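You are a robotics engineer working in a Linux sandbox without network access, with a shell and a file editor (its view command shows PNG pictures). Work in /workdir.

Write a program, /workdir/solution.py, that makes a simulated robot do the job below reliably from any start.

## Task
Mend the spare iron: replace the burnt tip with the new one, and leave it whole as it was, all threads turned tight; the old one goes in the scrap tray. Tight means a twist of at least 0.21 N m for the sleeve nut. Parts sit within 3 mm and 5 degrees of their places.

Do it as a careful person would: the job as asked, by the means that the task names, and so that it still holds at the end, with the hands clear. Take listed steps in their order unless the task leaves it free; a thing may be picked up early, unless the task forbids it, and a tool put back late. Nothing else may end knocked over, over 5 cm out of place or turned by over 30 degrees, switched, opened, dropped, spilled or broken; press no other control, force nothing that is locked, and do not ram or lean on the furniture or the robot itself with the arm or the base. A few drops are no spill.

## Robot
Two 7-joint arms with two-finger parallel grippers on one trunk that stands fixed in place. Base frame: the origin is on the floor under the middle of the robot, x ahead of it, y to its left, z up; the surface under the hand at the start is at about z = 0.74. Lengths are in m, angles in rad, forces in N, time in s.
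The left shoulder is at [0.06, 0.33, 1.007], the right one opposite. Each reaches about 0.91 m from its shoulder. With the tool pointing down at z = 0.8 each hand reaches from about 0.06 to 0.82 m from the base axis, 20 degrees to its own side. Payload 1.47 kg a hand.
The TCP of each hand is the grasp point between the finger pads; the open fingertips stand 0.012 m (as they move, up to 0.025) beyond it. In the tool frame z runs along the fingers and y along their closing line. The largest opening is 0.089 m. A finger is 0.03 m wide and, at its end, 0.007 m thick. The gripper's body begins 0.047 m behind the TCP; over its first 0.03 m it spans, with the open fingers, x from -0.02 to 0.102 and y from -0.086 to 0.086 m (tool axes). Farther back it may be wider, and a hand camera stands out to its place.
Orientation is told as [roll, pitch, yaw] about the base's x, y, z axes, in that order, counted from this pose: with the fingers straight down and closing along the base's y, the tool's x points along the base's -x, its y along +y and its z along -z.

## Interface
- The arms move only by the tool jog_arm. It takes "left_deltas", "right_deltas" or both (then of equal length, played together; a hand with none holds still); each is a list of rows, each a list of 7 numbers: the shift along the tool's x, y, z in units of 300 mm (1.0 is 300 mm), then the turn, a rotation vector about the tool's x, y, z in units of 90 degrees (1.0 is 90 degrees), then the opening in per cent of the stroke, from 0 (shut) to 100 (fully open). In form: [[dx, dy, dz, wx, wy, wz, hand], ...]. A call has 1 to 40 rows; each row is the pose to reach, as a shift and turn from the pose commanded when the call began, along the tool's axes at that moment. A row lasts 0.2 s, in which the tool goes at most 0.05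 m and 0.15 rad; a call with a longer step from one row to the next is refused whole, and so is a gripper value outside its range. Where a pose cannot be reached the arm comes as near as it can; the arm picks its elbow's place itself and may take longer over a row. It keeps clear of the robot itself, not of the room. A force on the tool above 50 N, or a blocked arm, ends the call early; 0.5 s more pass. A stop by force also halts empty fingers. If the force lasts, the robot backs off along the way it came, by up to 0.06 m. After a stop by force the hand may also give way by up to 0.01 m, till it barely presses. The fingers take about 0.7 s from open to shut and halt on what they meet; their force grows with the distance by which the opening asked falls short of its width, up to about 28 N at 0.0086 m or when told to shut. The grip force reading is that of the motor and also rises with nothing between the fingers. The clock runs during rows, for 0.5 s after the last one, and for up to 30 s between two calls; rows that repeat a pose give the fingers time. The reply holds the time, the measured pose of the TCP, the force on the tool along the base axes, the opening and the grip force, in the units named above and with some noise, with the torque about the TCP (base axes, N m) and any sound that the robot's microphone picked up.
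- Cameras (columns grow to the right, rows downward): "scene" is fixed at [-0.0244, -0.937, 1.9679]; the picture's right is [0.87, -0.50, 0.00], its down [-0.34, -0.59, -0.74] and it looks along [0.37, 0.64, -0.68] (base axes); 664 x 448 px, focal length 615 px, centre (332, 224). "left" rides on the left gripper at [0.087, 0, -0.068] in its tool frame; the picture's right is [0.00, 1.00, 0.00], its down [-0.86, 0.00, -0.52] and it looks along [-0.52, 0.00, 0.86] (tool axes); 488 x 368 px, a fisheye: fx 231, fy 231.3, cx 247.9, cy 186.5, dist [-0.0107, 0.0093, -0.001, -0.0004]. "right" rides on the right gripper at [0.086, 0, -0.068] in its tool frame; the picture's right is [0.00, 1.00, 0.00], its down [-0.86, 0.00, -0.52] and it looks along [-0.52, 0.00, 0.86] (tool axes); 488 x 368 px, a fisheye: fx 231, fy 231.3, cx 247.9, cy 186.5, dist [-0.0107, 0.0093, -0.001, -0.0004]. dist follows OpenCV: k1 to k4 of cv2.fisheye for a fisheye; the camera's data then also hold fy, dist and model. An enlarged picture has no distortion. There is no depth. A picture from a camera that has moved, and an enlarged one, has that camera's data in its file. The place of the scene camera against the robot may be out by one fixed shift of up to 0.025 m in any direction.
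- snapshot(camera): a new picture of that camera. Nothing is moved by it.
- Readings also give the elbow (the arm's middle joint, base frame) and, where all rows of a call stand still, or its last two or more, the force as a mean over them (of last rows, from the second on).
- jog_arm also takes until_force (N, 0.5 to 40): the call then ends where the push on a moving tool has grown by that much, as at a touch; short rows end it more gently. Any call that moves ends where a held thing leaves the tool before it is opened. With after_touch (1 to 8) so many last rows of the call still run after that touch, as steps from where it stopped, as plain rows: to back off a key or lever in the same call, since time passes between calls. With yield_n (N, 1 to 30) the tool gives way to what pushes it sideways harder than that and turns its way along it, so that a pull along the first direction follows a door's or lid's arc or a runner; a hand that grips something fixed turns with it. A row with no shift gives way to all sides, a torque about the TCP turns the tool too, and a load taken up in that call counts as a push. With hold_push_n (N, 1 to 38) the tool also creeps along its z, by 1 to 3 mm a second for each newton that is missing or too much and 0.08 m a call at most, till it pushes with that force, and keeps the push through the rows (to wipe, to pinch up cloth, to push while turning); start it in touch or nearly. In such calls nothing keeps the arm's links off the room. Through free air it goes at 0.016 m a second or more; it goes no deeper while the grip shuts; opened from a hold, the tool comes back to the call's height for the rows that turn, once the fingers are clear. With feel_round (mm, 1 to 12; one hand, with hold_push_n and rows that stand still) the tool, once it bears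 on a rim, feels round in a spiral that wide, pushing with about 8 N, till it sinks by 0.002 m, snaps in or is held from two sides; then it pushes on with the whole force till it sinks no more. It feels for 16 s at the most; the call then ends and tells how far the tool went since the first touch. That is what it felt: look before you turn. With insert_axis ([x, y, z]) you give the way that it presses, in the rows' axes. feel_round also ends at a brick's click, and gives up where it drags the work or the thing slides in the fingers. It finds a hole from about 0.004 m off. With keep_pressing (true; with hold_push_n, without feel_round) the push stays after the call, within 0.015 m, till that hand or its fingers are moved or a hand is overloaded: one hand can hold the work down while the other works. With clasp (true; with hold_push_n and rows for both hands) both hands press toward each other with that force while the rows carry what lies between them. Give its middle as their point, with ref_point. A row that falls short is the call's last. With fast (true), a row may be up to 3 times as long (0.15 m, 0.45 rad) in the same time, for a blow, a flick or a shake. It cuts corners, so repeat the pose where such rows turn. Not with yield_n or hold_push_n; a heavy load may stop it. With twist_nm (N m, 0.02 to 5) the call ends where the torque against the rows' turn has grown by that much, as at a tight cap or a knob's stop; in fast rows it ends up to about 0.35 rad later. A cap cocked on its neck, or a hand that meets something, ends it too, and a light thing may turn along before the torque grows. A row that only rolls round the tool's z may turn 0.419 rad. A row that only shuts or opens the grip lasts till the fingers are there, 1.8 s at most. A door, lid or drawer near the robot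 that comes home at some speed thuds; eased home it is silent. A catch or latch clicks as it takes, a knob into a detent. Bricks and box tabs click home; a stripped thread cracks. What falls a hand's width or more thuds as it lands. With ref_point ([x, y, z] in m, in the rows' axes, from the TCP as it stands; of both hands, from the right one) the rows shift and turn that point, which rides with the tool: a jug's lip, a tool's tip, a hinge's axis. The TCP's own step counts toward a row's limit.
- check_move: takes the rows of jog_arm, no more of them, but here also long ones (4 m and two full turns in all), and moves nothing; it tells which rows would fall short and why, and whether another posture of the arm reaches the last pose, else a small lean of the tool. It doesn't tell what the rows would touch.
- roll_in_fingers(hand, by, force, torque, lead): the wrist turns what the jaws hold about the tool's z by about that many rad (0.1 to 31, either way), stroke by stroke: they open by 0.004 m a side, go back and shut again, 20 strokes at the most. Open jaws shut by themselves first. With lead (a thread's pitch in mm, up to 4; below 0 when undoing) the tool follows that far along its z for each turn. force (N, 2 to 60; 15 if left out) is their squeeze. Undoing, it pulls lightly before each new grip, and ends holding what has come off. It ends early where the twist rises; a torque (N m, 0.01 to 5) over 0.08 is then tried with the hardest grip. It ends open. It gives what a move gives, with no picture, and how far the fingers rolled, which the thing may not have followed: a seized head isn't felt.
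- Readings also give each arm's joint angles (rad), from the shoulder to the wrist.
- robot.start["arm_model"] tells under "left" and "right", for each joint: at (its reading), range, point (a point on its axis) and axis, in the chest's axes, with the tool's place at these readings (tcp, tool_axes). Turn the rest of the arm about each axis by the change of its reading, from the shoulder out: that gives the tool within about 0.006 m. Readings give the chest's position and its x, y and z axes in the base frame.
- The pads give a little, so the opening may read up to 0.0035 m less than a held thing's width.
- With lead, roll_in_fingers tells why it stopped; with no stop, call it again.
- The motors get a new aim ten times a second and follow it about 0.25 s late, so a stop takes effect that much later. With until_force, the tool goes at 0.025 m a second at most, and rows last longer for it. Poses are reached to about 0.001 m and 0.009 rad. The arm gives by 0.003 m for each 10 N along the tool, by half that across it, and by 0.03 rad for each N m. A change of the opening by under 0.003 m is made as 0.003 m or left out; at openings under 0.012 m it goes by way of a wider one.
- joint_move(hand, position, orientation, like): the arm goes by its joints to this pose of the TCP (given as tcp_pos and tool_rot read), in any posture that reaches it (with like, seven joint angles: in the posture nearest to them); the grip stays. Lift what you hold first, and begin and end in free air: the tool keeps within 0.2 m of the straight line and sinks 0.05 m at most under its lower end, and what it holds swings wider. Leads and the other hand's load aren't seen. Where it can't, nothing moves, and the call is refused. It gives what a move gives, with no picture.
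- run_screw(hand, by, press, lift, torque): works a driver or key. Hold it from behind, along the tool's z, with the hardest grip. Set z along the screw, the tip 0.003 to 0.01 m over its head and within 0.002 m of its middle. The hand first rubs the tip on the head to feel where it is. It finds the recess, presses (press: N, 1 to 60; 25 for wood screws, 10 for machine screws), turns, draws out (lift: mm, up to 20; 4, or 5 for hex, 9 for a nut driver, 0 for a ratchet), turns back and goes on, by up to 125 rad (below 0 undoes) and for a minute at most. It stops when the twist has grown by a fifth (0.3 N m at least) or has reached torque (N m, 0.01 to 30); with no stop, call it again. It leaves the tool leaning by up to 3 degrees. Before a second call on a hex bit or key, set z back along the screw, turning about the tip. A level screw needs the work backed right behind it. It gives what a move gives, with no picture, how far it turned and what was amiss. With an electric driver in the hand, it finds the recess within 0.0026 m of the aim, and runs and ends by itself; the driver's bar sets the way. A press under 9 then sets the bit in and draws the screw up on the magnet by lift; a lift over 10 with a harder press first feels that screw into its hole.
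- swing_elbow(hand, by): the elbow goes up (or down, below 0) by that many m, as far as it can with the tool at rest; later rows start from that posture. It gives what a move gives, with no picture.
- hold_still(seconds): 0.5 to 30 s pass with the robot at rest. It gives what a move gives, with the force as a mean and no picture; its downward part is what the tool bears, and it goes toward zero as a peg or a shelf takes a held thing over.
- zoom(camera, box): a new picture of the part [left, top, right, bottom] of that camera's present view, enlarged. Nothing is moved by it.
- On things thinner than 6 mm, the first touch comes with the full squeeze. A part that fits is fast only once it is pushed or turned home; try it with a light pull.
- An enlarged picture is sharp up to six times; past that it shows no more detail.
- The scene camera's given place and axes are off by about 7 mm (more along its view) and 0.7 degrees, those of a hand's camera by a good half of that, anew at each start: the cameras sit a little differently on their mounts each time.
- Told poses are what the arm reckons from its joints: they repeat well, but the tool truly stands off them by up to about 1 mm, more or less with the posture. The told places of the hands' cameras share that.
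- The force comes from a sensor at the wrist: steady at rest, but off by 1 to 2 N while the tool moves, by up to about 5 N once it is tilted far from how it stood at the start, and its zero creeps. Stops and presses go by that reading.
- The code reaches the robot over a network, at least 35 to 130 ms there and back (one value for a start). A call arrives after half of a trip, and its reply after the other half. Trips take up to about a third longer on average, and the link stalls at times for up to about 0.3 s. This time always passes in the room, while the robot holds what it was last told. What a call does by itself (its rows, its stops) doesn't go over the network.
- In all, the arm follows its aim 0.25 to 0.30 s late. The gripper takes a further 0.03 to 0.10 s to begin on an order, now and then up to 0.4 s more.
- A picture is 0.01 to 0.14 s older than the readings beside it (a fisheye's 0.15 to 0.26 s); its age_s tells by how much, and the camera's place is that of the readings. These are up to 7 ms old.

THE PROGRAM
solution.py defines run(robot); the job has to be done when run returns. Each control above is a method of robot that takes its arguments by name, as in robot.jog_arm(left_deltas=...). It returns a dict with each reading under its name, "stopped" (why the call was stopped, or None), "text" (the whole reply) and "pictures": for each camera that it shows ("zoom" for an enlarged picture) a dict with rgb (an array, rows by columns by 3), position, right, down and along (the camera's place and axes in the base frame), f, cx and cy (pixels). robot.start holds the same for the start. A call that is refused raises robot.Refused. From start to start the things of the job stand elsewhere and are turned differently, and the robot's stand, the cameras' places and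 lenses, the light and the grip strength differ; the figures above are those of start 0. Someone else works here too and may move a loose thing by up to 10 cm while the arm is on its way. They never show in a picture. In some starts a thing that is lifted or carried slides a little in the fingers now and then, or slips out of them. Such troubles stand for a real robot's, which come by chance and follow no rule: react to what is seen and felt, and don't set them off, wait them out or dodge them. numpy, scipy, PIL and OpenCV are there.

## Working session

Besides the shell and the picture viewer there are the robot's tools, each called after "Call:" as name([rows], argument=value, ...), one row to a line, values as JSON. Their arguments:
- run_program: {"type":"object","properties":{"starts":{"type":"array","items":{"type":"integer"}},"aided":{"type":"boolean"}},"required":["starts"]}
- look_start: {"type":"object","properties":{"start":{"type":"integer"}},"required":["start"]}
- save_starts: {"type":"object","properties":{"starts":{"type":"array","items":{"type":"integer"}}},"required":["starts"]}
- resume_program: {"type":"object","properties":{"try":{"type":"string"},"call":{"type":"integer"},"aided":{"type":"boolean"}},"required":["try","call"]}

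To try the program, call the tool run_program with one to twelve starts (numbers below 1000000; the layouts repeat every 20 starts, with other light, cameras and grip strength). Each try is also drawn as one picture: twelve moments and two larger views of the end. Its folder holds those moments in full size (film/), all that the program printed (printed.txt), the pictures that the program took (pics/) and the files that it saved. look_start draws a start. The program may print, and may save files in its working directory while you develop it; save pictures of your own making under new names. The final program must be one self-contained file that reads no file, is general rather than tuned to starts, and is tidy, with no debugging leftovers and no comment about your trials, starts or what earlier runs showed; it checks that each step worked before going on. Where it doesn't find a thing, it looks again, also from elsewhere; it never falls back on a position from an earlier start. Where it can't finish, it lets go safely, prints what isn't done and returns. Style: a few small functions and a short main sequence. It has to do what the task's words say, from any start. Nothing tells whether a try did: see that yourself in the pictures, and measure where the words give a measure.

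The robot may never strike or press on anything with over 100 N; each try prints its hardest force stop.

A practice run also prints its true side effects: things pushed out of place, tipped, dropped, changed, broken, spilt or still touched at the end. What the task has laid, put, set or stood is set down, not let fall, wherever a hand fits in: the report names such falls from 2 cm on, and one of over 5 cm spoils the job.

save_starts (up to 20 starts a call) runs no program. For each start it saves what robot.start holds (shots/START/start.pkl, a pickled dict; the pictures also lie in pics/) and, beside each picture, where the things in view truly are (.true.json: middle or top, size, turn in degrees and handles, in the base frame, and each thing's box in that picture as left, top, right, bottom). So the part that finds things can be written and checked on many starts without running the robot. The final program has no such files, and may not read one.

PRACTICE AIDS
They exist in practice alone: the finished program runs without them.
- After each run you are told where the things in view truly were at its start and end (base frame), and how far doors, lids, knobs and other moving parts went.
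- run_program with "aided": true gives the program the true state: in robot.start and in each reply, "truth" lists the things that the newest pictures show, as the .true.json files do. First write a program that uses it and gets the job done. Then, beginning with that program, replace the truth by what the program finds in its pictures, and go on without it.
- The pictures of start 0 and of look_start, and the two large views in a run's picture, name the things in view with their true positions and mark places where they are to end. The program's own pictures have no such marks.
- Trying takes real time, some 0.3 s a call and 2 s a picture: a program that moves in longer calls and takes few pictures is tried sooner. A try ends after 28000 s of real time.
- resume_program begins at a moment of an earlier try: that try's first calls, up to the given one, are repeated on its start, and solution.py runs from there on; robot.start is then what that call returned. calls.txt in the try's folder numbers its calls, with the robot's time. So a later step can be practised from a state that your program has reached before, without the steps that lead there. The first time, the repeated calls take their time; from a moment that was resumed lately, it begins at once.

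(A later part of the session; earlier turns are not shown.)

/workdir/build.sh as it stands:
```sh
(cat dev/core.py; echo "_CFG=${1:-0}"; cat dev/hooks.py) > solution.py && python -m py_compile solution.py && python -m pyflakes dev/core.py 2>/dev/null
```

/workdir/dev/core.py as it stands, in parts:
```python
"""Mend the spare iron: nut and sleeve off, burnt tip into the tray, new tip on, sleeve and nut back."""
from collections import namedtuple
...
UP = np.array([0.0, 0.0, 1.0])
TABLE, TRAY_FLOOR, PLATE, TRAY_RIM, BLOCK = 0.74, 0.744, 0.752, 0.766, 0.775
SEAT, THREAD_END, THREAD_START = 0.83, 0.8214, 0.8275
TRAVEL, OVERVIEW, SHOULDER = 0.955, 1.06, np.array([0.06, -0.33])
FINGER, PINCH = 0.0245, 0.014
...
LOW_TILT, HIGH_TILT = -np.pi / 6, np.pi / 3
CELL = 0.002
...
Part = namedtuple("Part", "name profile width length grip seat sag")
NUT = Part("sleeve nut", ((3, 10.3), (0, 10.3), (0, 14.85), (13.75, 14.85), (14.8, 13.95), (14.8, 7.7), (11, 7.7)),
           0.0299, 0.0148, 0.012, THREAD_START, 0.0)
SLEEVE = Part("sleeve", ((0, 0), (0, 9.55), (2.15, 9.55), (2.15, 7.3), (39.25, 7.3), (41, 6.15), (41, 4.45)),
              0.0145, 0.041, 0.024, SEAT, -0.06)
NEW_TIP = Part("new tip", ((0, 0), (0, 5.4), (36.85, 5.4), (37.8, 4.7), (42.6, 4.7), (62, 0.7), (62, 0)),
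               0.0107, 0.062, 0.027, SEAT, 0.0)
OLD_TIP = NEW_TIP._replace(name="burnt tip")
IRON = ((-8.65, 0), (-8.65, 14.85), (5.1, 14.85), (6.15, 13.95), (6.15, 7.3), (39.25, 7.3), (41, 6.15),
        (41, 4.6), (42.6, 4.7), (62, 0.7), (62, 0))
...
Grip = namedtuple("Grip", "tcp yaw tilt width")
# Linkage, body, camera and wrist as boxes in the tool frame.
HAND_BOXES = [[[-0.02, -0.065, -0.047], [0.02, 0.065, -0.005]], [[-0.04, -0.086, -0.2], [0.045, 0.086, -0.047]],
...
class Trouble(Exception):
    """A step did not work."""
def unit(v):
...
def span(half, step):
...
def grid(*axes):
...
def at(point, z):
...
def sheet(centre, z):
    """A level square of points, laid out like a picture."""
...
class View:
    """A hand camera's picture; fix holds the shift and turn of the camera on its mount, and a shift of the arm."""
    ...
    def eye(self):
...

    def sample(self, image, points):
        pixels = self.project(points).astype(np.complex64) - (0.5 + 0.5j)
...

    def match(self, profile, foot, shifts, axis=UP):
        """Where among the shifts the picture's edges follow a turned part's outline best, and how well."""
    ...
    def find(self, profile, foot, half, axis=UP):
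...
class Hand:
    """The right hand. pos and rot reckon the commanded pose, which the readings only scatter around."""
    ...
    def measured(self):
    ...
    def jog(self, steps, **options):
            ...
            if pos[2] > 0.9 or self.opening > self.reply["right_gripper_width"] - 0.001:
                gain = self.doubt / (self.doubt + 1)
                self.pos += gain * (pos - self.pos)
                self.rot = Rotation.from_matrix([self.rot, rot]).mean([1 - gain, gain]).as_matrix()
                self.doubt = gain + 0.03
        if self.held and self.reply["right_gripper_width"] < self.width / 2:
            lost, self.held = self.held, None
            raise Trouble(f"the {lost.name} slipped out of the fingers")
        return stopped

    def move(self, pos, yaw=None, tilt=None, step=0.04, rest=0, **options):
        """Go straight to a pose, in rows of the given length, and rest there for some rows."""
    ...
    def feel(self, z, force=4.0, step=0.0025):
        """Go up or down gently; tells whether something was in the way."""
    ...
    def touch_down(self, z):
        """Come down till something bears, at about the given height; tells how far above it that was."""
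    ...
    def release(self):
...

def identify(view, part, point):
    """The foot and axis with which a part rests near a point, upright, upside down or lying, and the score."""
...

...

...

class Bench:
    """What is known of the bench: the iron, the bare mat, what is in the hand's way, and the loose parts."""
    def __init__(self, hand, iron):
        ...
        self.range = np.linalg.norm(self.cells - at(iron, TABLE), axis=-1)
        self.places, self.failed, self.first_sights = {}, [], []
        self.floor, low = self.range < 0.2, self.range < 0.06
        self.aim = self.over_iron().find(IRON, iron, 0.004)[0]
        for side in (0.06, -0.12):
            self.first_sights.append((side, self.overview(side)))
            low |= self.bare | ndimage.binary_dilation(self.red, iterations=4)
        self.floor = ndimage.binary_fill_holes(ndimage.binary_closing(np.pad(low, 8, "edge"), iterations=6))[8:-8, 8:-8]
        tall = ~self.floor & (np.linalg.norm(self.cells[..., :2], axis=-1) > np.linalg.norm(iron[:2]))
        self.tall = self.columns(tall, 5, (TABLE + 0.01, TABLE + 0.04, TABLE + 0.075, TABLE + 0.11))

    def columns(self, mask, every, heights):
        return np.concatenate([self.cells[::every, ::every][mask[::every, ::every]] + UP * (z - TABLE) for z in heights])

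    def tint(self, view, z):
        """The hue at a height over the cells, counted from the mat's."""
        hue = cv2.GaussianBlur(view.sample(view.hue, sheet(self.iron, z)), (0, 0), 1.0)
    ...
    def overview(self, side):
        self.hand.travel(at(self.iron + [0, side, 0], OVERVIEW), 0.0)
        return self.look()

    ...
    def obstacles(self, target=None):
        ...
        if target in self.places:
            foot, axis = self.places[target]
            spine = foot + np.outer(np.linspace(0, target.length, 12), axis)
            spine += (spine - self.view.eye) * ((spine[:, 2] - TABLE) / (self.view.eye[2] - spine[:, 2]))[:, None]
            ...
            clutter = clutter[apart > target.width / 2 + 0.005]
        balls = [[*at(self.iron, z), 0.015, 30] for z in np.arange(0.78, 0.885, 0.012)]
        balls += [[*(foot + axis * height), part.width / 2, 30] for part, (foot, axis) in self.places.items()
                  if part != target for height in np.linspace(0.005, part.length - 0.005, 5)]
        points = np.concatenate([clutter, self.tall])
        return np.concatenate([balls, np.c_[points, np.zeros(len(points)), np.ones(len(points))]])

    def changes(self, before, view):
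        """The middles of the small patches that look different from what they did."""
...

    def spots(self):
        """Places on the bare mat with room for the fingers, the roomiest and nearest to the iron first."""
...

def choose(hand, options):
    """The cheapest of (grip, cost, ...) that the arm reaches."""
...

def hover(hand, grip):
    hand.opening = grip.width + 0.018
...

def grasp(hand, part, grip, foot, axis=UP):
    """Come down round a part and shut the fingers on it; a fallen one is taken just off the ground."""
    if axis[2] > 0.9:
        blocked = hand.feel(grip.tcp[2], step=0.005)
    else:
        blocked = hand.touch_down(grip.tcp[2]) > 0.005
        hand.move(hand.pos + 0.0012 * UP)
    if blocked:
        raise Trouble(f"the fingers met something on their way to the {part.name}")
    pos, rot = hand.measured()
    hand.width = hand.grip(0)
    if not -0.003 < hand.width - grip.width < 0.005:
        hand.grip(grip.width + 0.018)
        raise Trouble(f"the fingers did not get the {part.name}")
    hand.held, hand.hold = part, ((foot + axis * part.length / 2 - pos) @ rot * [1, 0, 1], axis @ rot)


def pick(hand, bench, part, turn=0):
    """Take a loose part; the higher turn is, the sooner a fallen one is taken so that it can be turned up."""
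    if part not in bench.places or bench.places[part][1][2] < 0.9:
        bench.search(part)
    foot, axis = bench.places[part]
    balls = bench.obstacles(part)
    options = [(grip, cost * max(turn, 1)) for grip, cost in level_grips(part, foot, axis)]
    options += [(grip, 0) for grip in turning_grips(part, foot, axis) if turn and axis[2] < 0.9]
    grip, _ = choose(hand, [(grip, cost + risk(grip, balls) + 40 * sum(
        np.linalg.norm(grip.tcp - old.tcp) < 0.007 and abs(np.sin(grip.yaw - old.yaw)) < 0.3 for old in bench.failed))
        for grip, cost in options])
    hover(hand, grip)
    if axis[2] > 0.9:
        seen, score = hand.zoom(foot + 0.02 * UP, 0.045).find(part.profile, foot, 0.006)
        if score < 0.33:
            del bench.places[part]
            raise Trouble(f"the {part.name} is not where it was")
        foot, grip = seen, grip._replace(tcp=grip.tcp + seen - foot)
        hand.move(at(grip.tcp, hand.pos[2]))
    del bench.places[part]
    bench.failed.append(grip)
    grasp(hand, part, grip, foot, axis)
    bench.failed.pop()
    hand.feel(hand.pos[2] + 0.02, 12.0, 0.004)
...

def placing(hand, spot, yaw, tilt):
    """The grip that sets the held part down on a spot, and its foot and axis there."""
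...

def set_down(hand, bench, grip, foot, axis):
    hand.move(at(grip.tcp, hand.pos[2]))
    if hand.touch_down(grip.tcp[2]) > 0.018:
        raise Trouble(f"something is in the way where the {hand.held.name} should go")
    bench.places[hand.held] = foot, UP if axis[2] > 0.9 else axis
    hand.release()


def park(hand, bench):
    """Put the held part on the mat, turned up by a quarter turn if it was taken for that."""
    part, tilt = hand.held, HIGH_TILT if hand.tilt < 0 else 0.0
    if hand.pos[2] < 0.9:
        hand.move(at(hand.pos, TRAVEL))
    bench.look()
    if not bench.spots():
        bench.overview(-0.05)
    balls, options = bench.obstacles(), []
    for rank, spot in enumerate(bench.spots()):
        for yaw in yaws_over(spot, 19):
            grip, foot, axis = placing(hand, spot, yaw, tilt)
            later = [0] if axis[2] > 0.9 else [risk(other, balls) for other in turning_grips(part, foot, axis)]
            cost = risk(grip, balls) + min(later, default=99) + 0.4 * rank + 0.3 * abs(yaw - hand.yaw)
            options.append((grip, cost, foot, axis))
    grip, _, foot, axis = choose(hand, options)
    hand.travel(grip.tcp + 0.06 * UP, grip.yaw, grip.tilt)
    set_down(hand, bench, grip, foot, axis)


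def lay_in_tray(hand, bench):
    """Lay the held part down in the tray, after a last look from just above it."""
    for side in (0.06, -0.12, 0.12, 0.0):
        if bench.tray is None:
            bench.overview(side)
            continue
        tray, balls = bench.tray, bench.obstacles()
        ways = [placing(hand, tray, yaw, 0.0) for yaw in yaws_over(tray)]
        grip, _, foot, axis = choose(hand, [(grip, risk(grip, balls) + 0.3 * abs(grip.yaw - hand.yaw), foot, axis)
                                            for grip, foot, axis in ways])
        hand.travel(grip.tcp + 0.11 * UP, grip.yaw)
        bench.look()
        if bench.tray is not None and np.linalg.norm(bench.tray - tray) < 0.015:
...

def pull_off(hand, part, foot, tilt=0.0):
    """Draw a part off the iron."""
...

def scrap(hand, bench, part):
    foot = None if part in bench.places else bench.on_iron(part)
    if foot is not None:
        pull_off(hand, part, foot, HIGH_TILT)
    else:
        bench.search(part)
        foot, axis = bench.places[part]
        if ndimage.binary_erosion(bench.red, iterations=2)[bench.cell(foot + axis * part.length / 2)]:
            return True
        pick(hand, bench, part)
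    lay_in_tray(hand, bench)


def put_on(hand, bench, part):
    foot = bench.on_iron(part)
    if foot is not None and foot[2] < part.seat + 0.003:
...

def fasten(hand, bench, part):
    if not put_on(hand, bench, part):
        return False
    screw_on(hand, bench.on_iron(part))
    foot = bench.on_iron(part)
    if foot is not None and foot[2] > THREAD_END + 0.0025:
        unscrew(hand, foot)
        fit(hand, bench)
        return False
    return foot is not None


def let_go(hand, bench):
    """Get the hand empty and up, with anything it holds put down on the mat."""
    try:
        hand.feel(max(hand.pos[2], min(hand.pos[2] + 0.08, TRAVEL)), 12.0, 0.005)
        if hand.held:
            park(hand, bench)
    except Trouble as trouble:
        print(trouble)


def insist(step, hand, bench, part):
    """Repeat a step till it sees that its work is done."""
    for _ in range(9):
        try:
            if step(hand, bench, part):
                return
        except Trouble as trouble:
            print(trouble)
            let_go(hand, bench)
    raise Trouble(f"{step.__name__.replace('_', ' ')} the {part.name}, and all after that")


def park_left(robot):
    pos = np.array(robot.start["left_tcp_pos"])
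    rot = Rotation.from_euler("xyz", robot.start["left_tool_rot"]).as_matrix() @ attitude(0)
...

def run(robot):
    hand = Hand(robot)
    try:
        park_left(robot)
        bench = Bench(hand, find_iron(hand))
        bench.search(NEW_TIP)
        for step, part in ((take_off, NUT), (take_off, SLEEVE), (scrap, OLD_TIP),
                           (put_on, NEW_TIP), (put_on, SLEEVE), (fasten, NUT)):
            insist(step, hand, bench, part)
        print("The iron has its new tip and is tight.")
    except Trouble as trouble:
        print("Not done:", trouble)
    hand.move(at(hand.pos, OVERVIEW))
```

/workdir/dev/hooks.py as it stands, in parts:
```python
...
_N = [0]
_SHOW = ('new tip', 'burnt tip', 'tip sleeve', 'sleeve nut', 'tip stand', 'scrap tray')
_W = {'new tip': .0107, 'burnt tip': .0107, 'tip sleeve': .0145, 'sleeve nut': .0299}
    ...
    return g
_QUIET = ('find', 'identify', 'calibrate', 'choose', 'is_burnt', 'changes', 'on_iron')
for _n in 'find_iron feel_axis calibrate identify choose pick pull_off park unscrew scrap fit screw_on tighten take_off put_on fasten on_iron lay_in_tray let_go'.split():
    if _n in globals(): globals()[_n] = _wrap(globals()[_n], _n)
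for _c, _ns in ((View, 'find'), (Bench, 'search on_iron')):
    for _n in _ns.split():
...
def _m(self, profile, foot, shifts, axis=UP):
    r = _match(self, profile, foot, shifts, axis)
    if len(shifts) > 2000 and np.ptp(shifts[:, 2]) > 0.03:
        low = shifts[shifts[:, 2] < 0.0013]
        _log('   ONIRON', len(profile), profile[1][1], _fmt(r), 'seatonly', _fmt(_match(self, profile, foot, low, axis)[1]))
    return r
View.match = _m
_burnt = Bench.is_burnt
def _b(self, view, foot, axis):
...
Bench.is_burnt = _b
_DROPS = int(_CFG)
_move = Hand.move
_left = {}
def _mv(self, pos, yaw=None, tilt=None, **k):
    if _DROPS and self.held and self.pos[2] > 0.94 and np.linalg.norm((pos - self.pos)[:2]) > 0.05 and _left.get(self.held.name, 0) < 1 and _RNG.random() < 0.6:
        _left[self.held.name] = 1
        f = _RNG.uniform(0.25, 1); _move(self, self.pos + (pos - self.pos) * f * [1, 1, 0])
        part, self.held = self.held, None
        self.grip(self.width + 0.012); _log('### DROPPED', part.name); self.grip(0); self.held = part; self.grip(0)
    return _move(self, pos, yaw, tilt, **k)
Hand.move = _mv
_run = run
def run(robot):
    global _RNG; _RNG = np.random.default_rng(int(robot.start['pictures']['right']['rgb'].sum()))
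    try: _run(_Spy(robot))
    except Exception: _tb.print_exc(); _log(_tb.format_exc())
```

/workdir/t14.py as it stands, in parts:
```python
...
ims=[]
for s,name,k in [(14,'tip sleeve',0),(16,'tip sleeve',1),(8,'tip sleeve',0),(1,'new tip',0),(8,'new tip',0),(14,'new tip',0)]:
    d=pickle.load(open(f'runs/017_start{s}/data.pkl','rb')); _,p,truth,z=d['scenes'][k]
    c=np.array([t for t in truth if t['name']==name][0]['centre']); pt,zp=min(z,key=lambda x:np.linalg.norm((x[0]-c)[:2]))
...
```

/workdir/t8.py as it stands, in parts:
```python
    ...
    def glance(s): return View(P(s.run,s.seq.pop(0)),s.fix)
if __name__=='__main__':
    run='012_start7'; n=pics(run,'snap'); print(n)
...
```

View /workdir/v.png

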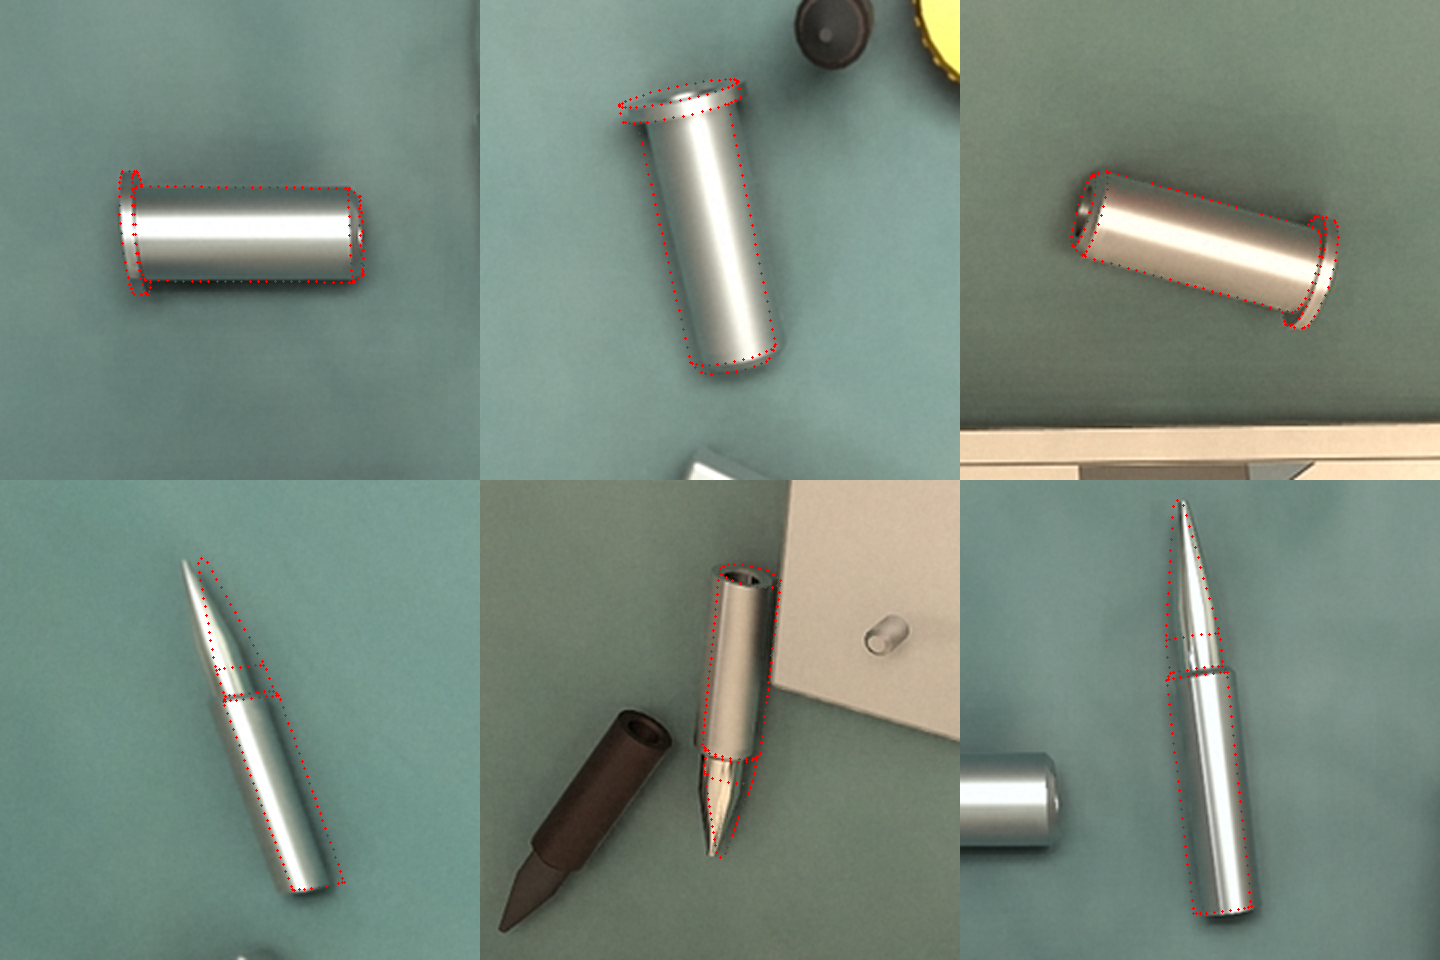

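```bash
cd /workdir && python - <<'E'
s=open('dev/core.py').read()
def rep(a,b,n=1):
    global s
    assert s.count(a)>=1,a
    s=s.replace(a,b) if n==0 else s.replace(a,b,n)
def between(a,b,new):
    global s
    i=s.index(a); j=s.index(b,i); s=s[:i]+new+s[j:]

# ---- hand
rep('''                gain = self.doubt / (self.doubt + 1)
''','''                self.doubt += (max(np.linalg.norm(pos - self.pos) - 0.0013, 0) / 0.0004) ** 2
                gain = self.doubt / (self.doubt + 1)
''')
rep('''        if self.held and self.reply["right_gripper_width"] < self.width / 2:
            lost, self.held = self.held, None
''','''        if self.held and self.reply["right_gripper_width"] < self.width - 0.003:
            lost, self.held = self.held, None
            self.grip(self.width + 0.014)
''')
rep('''    def sample(self, image, points):''','''    def cast(self, points, z):
        """Where the rays through the points meet a level."""
        return self.eye + (points - self.eye) * (z - self.eye[2]) / (points[..., 2:] - self.eye[2])

    def sample(self, image, points):''')

# ---- identification
between('def identify(view, part, point):','class Bench:','''def spine(part, foot, axis, count=8):
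    return foot + np.outer(np.linspace(0.1, 0.9, count) * part.length, axis)


def identify(view, part, point):
    """The score, foot and axis with which a part rests near a point: lying, upright or upside down."""
    def fits(axes, middle, half, step):
        for axis in axes:
            foot = at(middle, point[2] + depth_below(part, axis)) - axis * part.length / 2
            foot, score = view.match(part.profile, foot, grid(span(half, step), span(half, step), [0]), axis)
            yield Fit(score, foot, axis)

    def lying(headings):
        return [unit(np.array([np.cos(heading), np.sin(heading), part.sag])) for heading in headings]

    rough = sorted(fits(lying(np.arange(0, 2 * np.pi, 0.07)), point, 0.018, 0.0012), key=lambda fit: fit.score)
    found = list(fits([UP, -UP] if part in (NUT, SLEEVE) else [UP], point, 0.018, 0.0006))
    for _, foot, axis in rough[-4:]:
        found += fits(lying(np.arctan2(axis[1], axis[0]) + span(0.04, 0.02)), foot + axis * part.length / 2, 0.002, 0.0004)
    return max(found, key=lambda fit: fit.score)


def has_colour(view, part, fit, mat):
    """Whether the picture shows brass, burnt black or bright steel where the part would be."""
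    across = unit(np.cross(fit.axis, [0.3, 0.5, 0.8]))
    ring = Rotation.from_rotvec(np.outer(np.arange(10) * np.pi / 5, fit.axis)).apply(0.4 * part.width * across)
    body = spine(part, fit.foot, fit.axis)[:5, None] + ring
    red, green, blue = colour = np.median(view.sample(view.light, body), (0, 1)) - mat
    if part is NUT:
        return green - blue > 0.25
    if part is OLD_TIP:
        return colour.mean() < -0.35 and red - blue < 0.75
    return green - blue < 0.25 and (part is SLEEVE or colour.mean() > -0.45)


''')
rep('''# Linkage, body,''','''# How well a part's outline fits a picture with its foot and axis so.
Fit = namedtuple("Fit", "score foot axis")
# Linkage, body,''')
between('        self.places, self.failed, self.first_sights','    def columns(','''        self.places, self.failed, self.first_sights = {}, [], []
        self.floor, low = self.range < 0.2, self.range < 0.06
        self.aim = self.over_iron().find(IRON, iron, 0.004)[0]
        for side in (-0.12, 0.06):
            self.first_sights.append((side, self.overview(side)))
            low |= self.bare | ndimage.binary_dilation(self.red, iterations=4)
        low = ndimage.binary_fill_holes(ndimage.binary_closing(np.pad(low, 8, "edge"), iterations=6))[8:-8, 8:-8]
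        labels = ndimage.label(ndimage.binary_opening(low, np.ones((31, 31))))[0]
        self.floor = low & ndimage.binary_dilation(labels == labels[self.cell(iron)], iterations=12)
        tall = ~self.floor & (np.linalg.norm(self.cells[..., :2], axis=-1) > np.linalg.norm(iron[:2]))
        inward = ndimage.distance_transform_edt(tall) * CELL
        self.tall = np.concatenate([self.columns(tall & (inward > (z - 0.85) / 2), 5 if z < 0.85 else 10, [z])
                                    for z in np.arange(TABLE + 0.01, 1.02, 0.033)])

''')
rep('''        self.hand.travel(at(self.iron + [0, side, 0], OVERVIEW), 0.0)
''','''        self.hand.opening = 0.0 if self.hand.held else 0.089
        self.hand.travel(at(self.iron + [-0.02, side, 0], OVERVIEW), 0.0)
''')
rep("TRAVEL, OVERVIEW, SHOULDER = 0.955, 1.06,","TRAVEL, OVERVIEW, SHOULDER = 0.955, 1.07,")
between('            foot, axis = self.places[target]\n','        balls = [[*at(self.iron','''            image = self.view.cast(spine(target, *self.places[target]), TABLE)
            apart = np.linalg.norm(clutter[:, None, :2] - image[:, :2], axis=-1).min(1)
            clutter = clutter[apart > target.width / 2 + 0.007]
''')
rep('''        balls += [[*(foot + axis * height), part.width / 2, 30] for part, (foot, axis) in self.places.items()
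                  if part != target for height in np.linspace(0.005, part.length - 0.005, 5)]
''','''        balls += [[*point, part.width / 2, 30] for part, place in self.places.items()
                  if part != target for point in spine(part, *place, 5)]
''')
between('    def changes(self, before, view):','    def spots(self):','''    def changes(self, before):
        """How much each cell of the floor has changed since an earlier view from the same pose."""
        cells, near = sheet(self.iron, TABLE + 0.007), np.ones((3, 3))
        now, then = (view.sample(view.light, cells) for view in (self.view, before))
        now -= cv2.resize(ndimage.median_filter((now - then)[::3, ::3], (11, 11, 1)), now.shape[:2])
        change = np.linalg.norm(now - np.clip(now, cv2.erode(then, near), cv2.dilate(then, near)), axis=-1)
        seen = ndimage.binary_erosion(cv2.erode(then.mean(2), near) > 2, iterations=2)
        change *= seen & ndimage.binary_dilation(self.floor, iterations=5)
        for point in self.view.cast(at(self.iron, 0) + np.outer(np.arange(0.82, 0.9, 0.01), UP), TABLE + 0.007):
            change[np.linalg.norm(cells - point, axis=-1) < 0.024] = 0
        return cv2.GaussianBlur(np.minimum(change, 0.3), (0, 0), 2.5)

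    def recognise(self, part, point, change):
        """The part's fit near a point, with no score if colour, change or a better fit speak against it."""
        close, mat = self.hand.zoom(point, 0.07), np.median(self.view.sample(self.view.light, self.cells)[self.bare], 0)

        def rate(kind):
            fit = identify(close, kind, point)
            changed = max(change[self.cell(p)] for p in self.view.cast(spine(kind, *fit[1:])[2:6], TABLE + 0.007))
            return fit._replace(score=fit.score * (changed > 0.03 and has_colour(close, kind, fit, mat)))

        fit = rate(part)
        for rival in (NUT, SLEEVE) if fit.score > 0.25 and part not in (NUT, OLD_TIP) else ():
            other = fit if rival is part else rate(rival)
            apart = np.linalg.norm((spine(part, *fit[1:]) - other.foot - other.axis * rival.length / 2)[:, :2], axis=1)
            if other.score > fit.score and apart.min() < rival.width / 2:
                return fit._replace(score=0)
        return fit

    def sightings(self, part, before):
        """Fits of a part on the stand's pegs and wherever the bench has changed."""
        tint = np.linalg.norm(self.tint(self.view, PLATE), axis=-1)
        pegs = find_plate((tint > 0.065) & (tint < 0.25), self.floor, sheet(self.iron, PLATE))
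        if pegs and part is NEW_TIP:
            close = self.hand.zoom(pegs[1] + 0.02 * UP, 0.08)
            for foot, score in (close.find(part.profile, peg, 0.01) for peg in pegs):
                yield Fit(score, foot, UP)
        change = self.changes(before)
        for point in peaks(change, self.cells, 9, 0.026):
            if change[self.cell(point)] > 0.03:
                on_plate = any(np.linalg.norm((point - peg)[:2]) < 0.024 for peg in pegs)
                ground = TRAY_FLOOR if self.red[self.cell(point)] else PLATE if on_plate else TABLE
                yield self.recognise(part, at(point, ground), change)

    def search(self, part):
        """Look over the bench for a loose part and remember how it rests; tells whether it was found."""
        self.places.pop(part, None)
        best = Fit(0.25, None, None)
        for side, before in sorted(self.first_sights, key=lambda sight: abs(self.iron[1] + sight[0] - self.hand.pos[1])):
            self.overview(side)
            for fit in self.sightings(part, before):
                doubts = sum(np.linalg.norm((grip.tcp - fit.foot)[:2]) < 0.03 for grip in self.failed)
                best = max(best, fit._replace(score=fit.score - 0.03 * min(doubts, 3)), key=lambda fit: fit.score)
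                if best.score > 0.5:
                    break
            if best.score > 0.45:
                break
        if best.foot is not None:
            self.places[part] = best.foot, best.axis
        return part in self.places

''')

# ---- acting
between('def choose(hand, options):','def hover(','''def choose(hand, bench, options, target=None):
    """The cheapest of (grip, cost, ...) that the arm reaches, minding obstacles and grips that have failed."""
    balls = bench.obstacles(target)

    def cost(option):
        grip = option[0]
        failures = sum(np.linalg.norm(grip.tcp - old.tcp) < 0.012 and abs(np.sin(grip.yaw - old.yaw)) < 0.4
                       and grip.tilt == old.tilt for old in bench.failed)
        return option[1] + risk(grip, balls) + 15 * failures

    for option in sorted(options, key=cost)[:40]:
        if hand.reaches(option[0]):
            return option
    raise Trouble("the arm does not reach there")


''')
between('def grasp(hand, part','def placing(','''def grasp(hand, part, grip, foot, axis=UP):
    """Come down round a part and shut the fingers on it; a fallen one is taken just off the ground."""
    if axis[2] < 0.9:
        foot = foot + hand.touch_down(grip.tcp[2]) * UP
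        hand.move(hand.pos + 0.0012 * UP)
    elif hand.feel(grip.tcp[2], step=0.005):
        if hand.pos[2] > grip.tcp[2] + 0.005:
            raise Trouble(f"the fingers met something on their way to the {part.name}")
        hand.move(hand.pos + 0.0012 * UP)
    pos, rot = hand.measured()
    hand.width = hand.grip(0)
    if not -0.003 < hand.width - grip.width < 0.003 + 0.002 * (part is SLEEVE):
        hand.grip(grip.width + 0.018)
        raise Trouble(f"the fingers did not get the {part.name}")
    hand.held, hand.hold = part, ((foot + axis * part.length / 2 - pos) @ rot * [1, 0, 1], axis @ rot)


def pick(hand, bench, part, turn=0):
    """Take a loose part; the higher turn is, the sooner a fallen one is taken so that it can be turned up."""
    if part not in bench.places and not bench.search(part):
        raise Trouble(f"the {part.name} was not found")
    foot, axis = bench.places[part]
    options = [(grip, cost * max(turn, 1)) for grip, cost in level_grips(part, foot, axis)]
    options += [(grip, 0) for grip in turning_grips(part, foot, axis) if turn and axis[2] < 0.9]
    try:
        grip, _ = choose(hand, bench, options, part)
    finally:
        del bench.places[part]
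    hover(hand, grip)
    if axis[2] > 0.9:
        seen, score = hand.zoom(foot + 0.02 * UP, 0.045).find(part.profile, foot, 0.006)
        if score < 0.33:
            raise Trouble(f"the {part.name} is not where it was")
        foot, grip = seen, grip._replace(tcp=grip.tcp + seen - foot)
        hand.move(at(grip.tcp, hand.pos[2]))
    bench.failed.append(grip)
    grasp(hand, part, grip, foot, axis)
    bench.failed.pop()
    hand.feel(hand.pos[2] + 0.02, 12.0, 0.004)
    return axis[2] > 0.9


''')
between('def set_down(','def pull_off(','''def set_down(hand, bench, grip, foot, axis):
    """Lower the held part till it bears and let go; one that was turned over is looked for anew when needed."""
    bench.failed.append(grip)
    hand.move(at(grip.tcp, hand.pos[2]))
    if hand.touch_down(grip.tcp[2]) > 0.018:
        raise Trouble(f"something is in the way where the {hand.held.name} should go")
    bench.failed.pop()
    if axis[2] > 0.9 and not grip.tilt:
        bench.places[hand.held] = at(foot, TABLE), UP
    hand.release()


def park(hand, bench):
    """Put the held part on the mat, turned up by a quarter turn if it was taken for that."""
    part, tilt = hand.held, HIGH_TILT if hand.hold[1][0] > 0.6 and hand.hold[1][2] < -0.3 else 0.0
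    if hand.pos[2] < 0.9:
        hand.move(at(hand.pos, TRAVEL))
    bench.look()
    if not bench.spots():
        bench.overview(-0.05)
    balls, options = bench.obstacles(), []
    for rank, spot in enumerate(bench.spots()):
        for yaw in yaws_over(spot, 19):
            grip, foot, axis = placing(hand, spot, yaw, tilt)
            later = [0] if axis[2] > 0.9 else [risk(other, balls) for other in turning_grips(part, foot, axis)]
            options.append((grip, min(later, default=99) + 0.4 * rank + 0.3 * abs(yaw - hand.yaw), foot, axis))
    grip, _, foot, axis = choose(hand, bench, options)
    hand.travel(grip.tcp + 0.06 * UP, grip.yaw, grip.tilt)
    set_down(hand, bench, grip, foot, axis)


def lay_in_tray(hand, bench):
    """Lay the held part down in the tray, after a last look from just above it."""
    for side in (0.06, -0.12, 0.12, 0.0):
        if bench.tray is None:
            bench.overview(side)
            continue
        tray = bench.tray
        grips = [placing(hand, tray, yaw, 0.0)[0] for yaw in yaws_over(tray)]
        grip, _ = choose(hand, bench, [(grip, 0.3 * abs(grip.yaw - hand.yaw)) for grip in grips])
        hand.travel(grip.tcp + 0.11 * UP, grip.yaw)
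        bench.look()
        if bench.tray is not None and np.linalg.norm(bench.tray - tray) < 0.015:
            grip, foot, axis = placing(hand, bench.tray, grip.yaw, 0.0)
            hand.move(grip.tcp + 0.06 * UP)
            return set_down(hand, bench, grip, foot, axis)
    raise Trouble("the tray was not found")


''')
rep('''    part, tilt = hand.held, HIGH_TILT if hand.hold[1][0] > 0.6 and hand.hold[1][2] < -0.3 else 0.0
''','''    part, tilt = hand.held, HIGH_TILT if abs(hand.hold[1][0]) > 0.3 and abs(hand.hold[1][2]) > 0.3 else 0.0
''')
between('def scrap(','def put_on(','''def scrap(hand, bench, part):
    foot = bench.on_iron(part)
    if foot is not None:
        pull_off(hand, part, foot, HIGH_TILT)
    elif not bench.search(part):
        pick(hand, bench, SLEEVE)
        raise Trouble(f"the {part.name} is not in sight; it may stick in the sleeve")
    elif ndimage.binary_erosion(bench.red, iterations=2)[bench.cell(spine(part, *bench.places[part])[3])]:
        return True
    else:
        pick(hand, bench, part)
    lay_in_tray(hand, bench)


''')
between('def fasten(','def park_left(','''def fasten(hand, bench, part):
    foot = put_on(hand, bench, part) and bench.on_iron(part)
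    if foot is None:
        return False
    screw_on(hand, foot)
    foot = bench.on_iron(part)
    if foot is not None and foot[2] > THREAD_END + 0.0025:
        unscrew(hand, foot)
        raise Trouble("the nut was tight before it was home")
    return foot is not None


def let_go(hand, bench):
    """Get the hand up and empty, with anything it holds put down on the mat."""
    hand.feel(max(hand.pos[2], min(hand.pos[2] + 0.08, TRAVEL)), 12.0, 0.005)
    if hand.held:
        park(hand, bench)


def insist(step, hand, bench, part, attempts=10):
    """Repeat a step till it sees that its work is done; tells whether it came to that."""
    upset = False
    for _ in range(attempts):
        try:
            if upset:
                let_go(hand, bench)
            upset = False
            if step(hand, bench, part):
                return True
        except (Trouble, hand.robot.Refused) as trouble:
            print(trouble)
            upset = True
    return False


''')
i=s.index('def run(robot):')
s=s[:i]+'''def run(robot):
    steps = [(take_off, NUT), (take_off, SLEEVE), (scrap, OLD_TIP), (put_on, NEW_TIP), (put_on, SLEEVE), (fasten, NUT)]
    hand = Hand(robot)
    try:
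        park_left(robot)
        bench = Bench(hand, find_iron(hand))
        bench.search(NEW_TIP)
        while steps and insist(steps[0][0], hand, bench, steps[0][1]):
            steps.pop(0)
        let_go(hand, bench)
        hand.travel(at(hand.pos, OVERVIEW))
    except (Trouble, robot.Refused) as trouble:
        print(trouble)
    left = ", ".join(f"{step.__name__.replace('_', ' ')} the {part.name}" for step, part in steps)
    print(f"Not done: {left}." if steps else "The iron has its new tip and is tight.")
'''
open('dev/core.py','w').write(s)
E
python -m pyflakes dev/core.py; cat > t15.py <<'E'
from t8 import *
from multiprocessing import Pool
S=[14,16,1,3,5,8]
NAME={'new tip':NEW_TIP,'burnt tip':OLD_TIP,'tip sleeve':SLEEVE,'sleeve nut':NUT}
class H:
    def __init__(s,d): s.d=d; s.fix=d['fix']; s.pos=at(d['iron'],1.); s.held=None; s.k=0; s.first=True; s.z=d['scenes'][0][3]
    def travel(s,p,*a): s.k=0 if p[1]>s.d['iron'][1] else 1; s.pos=p
    def glance(s):
        s.z=s.d['scenes'][s.k][3]
        return View(s.d['first'][s.k] if s.first else s.d['scenes'][s.k][1],s.fix)
    def zoom(s,p,half):
        pt,zp=min(s.z,key=lambda x:np.linalg.norm((x[0]-p)[:2]))
        return View(zp if np.linalg.norm((pt-p)[:2])<0.035 else s.d['scenes'][s.k][1],s.fix)
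def job(s):
    d=pickle.load(open(f'runs/017_start{s}/data.pkl','rb')); h=H(d); b=Bench(h,d['iron']); h.first=False; out=[]
    truth={t['name']:t for t in d['scenes'][0][2] if t['name'] in NAME}
    for side,before in b.first_sights:
        b.overview(side); ch=b.changes(before)
        out.append(f'{s} peaks '+' '.join(f"{ch[b.cell(p)]:.2f}/{min(np.linalg.norm((t['centre']-p)[:2]) for t in truth.values())*1000:.0f}" for p in peaks(ch,b.cells,10,0.026)))
    for n,part in NAME.items():
        t=time.time()
        if b.search(part):
            f,a=b.places[part]; out.append(f"   {n} err {((f+a*part.length/2-truth[n]['centre'])*1000).round()} tilt {np.degrees(np.arccos(a[2])):.0f}/{truth[n]['tilt']} {time.time()-t:.0f}s")
        else: out.append(f'   {n} NOT FOUND')
    return '\n'.join(out),b.floor,len(b.tall)
if __name__=='__main__':
    R=Pool(2).map(job,S)
    for r in R: print(r[0],r[2])
    cv2.imwrite('v.png',np.hstack([r[1][::2,::2]*255 for r in R]).astype(np.uint8))
E
OMP_NUM_THREADS=1 python t15.py
```

```text
14 peaks 0.30/3 0.29/5 0.27/16 0.27/17 0.25/10 0.24/11 0.24/29 0.23/24 0.21/129 0.13/23
14 peaks 0.30/1 0.28/10 0.28/12 0.25/19 0.24/16 0.19/8 0.19/140 0.16/15 0.13/27 0.09/27
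   new tip err [ 1. -0. -1.] tilt 90/90 50s
   burnt tip err [-0. -0. -1.] tilt 90/90 12s
   tip sleeve err [1. 1. 0.] tilt 93/94 10s
   sleeve nut err [ 0. -1.  0.] tilt 0/0 4s 9339
16 peaks 0.30/3 0.29/4 0.27/4 0.27/9 0.26/239 0.20/74 0.20/18 0.07/22 0.07/26 0.06/24
16 peaks 0.30/3 0.30/14 0.27/7 0.23/4 0.18/78 0.16/28 0.15/20 0.12/23 0.11/18 0.10/25
   new tip err [-127.  -28.    0.] tilt 0/0 27s
   burnt tip err [-2. -1.  0.] tilt 0/0 4s
   tip sleeve err [-0. -2.  0.] tilt 93/94 40s
   sleeve nut err [-0. -2.  0.] tilt 0/0 4s 9570
1 peaks 0.30/4 0.29/4 0.27/19 0.27/28 0.25/12 0.24/13 0.21/25 0.19/85 0.18/14 0.12/23
1 peaks 0.30/1 0.29/18 0.27/8 0.25/3 0.25/21 0.23/6 0.15/94 0.13/25 0.09/27 0.09/27
   new tip err [ 1. -1. -1.] tilt 90/90 45s
   burnt tip err [-1.  1. -1.] tilt 90/90 5s
   tip sleeve err [-1. -0.  0.] tilt 0/0 12s
   sleeve nut err [-1. -0.  0.] tilt 0/0 4s 10295
3 peaks 0.30/5 0.29/6 0.28/14 0.26/17 0.26/13 0.23/12 0.22/56 0.15/22 0.10/27 0.08/27
3 peaks 0.30/3 0.29/11 0.28/8 0.28/16 0.27/20 0.21/8 0.20/50 0.17/19 0.11/37 0.10/25
   new tip err [-1. -0. -1.] tilt 90/90 23s
   burnt tip err [-1. -1. -1.] tilt 90/90 5s
   tip sleeve err [  5.  -1. -10.] tilt 93/129 35s
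   sleeve nut err [-0. -1. -1.] tilt 180/180 4s 9233
5 peaks 0.30/3 0.29/5 0.29/4 0.28/26 0.28/11 0.22/131 0.21/275 0.21/21 0.20/34 0.19/25
5 peaks 0.30/2 0.27/22 0.27/5 0.26/11 0.26/22 0.22/8 0.11/136 0.09/24 0.08/28 0.07/26
   new tip err [-0. -2. -1.] tilt 90/90 25s
   burnt tip err [-0.  1. -1.] tilt 90/90 6s
   tip sleeve err [0. 1. 0.] tilt 0/0 13s
   sleeve nut err [-1. -1. -1.] tilt 180/180 4s 9028
8 peaks 0.30/5 0.28/17 0.28/10 0.28/2 0.26/18 0.24/14 0.17/111 0.12/25 0.11/27 0.08/23
8 peaks 0.30/5 0.29/18 0.28/1 0.27/10 0.24/17 0.24/8 0.23/105 0.19/29 0.11/28 0.09/30
   new tip err [ 0.  2. -1.] tilt 90/90 52s
   burnt tip err [ 0. -1. -1.] tilt 90/90 6s
   tip sleeve err [ 1. -0.  0.] tilt 93/94 24s
   sleeve nut err [ 1. -1.  0.] tilt 0/0 4s 9641
python3.13: No module named pyflakes
```

```bash
cd /workdir && python - <<'E'
s=open('dev/core.py').read()
def rep(a,b):
    global s
    assert s.count(a)==1,a
    s=s.replace(a,b)
rep("if other.score > fit.score and apart.min()","if other.score * (1.5 if rival is NUT else 1) > fit.score and apart.min()")
rep("if change[self.cell(point)] > 0.03:","if change[self.cell(point)] > 0.1:")
rep("(changed > 0.03 and","(changed > 0.06 and")
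open('dev/core.py','w').write(s)
h=open('dev/hooks.py').read()
i=h.index('_burnt = Bench.is_burnt'); j=h.index('_run = run')
h=h[:i]+'''_DROPS = int(_CFG)
_move = Hand.move
_left = {}
def _mv(self, pos, yaw=None, tilt=None, **k):
    if _DROPS and self.held and max(self.pos[2], pos[2]) > 0.94 and np.linalg.norm(pos - self.pos) > 0.05 and _left.get(self.held.name, 0) < 1 and _RNG.random() < 0.1 * _DROPS:
        _left[self.held.name] = 1
        f = _RNG.uniform(0.2, 0.9); _move(self, self.pos + (pos - self.pos) * f, tilt=self.tilt + _RNG.choice([0, 0.25, -0.25]) * (self.pos[2] > 0.94 and pos[2] > 0.94))
        part, self.held = self.held, None
        self.grip(self.width + 0.012); _log('### DROPPED', part.name); self.held = part; self.grip(0)
    return _move(self, pos, yaw, tilt, **k)
Hand.move = _mv
_search = Bench.search
def _s(self, part):
    r = _search(self, part); _log('   PLACE', part.name, _fmt(self.places.get(part))); return r
Bench.search = _s
'''+h[j:]
h=h.replace("(Bench, 'search on_iron')","(Bench, 'search on_iron recognise')").replace("_QUIET = ('find', 'identify',","_QUIET = ('find', 'recognise', 'identify',").replace("calibrate identify choose","calibrate choose")
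h=h.replace("'tip stand', 'scrap tray')","'tip stand', 'scrap tray', 'leaflet', 'black test lead', 'power supply')")
h=h.replace("_log('   ONIRON', len(profile), profile[1][1], _fmt(r), 'seatonly', _fmt(_match(self, profile, foot, low, axis)[1]))","_log('   ONIRON', profile[1][1], _fmt(r))").replace("        low = shifts[shifts[:, 2] < 0.0013]\n","")
h=h.replace("if len(shifts) > 2000 and np.ptp","if len(shifts) > 1000 and np.ptp")
open('dev/hooks.py','w').write(h)
E
sed -i 's/^S=\[14,16,1,3,5,8\]/S=[16,3]/' t15.py; OMP_NUM_THREADS=1 python t15.py | grep -v peaks; sh build.sh 2
cat > brief.sh <<'E'
# brief log of a run: troubles, drops, places and the truth after them
grep -E '^(###|!!|   PLACE|>> (pick|park|fit|lay_in|screw_on|pull_off|let_go)|<< choose|      TRUE (leaflet|black|power|scrap|tip stand)|Trace)|left the tool' runs/$1/log.txt | tail -n +6 | sed -e 's/.*left the tool.*/   REAL SLIP/' | cut -c1-${2:-110}
E
```

```text
   new tip err [-1.  1.  0.] tilt 0/0 44s
   burnt tip err [-2. -1.  0.] tilt 0/0 4s
   tip sleeve err [-0. -2.  0.] tilt 93/94 37s
   sleeve nut err [-0. -2.  0.] tilt 0/0 4s 9570
   new tip err [-1. -0. -1.] tilt 90/90 23s
   burnt tip err [-1. -1. -1.] tilt 90/90 5s
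   tip sleeve err [  5.  -1. -10.] tilt 93/129 33s
   sleeve nut err [-0. -1. -1.] tilt 180/180 4s 9233
```

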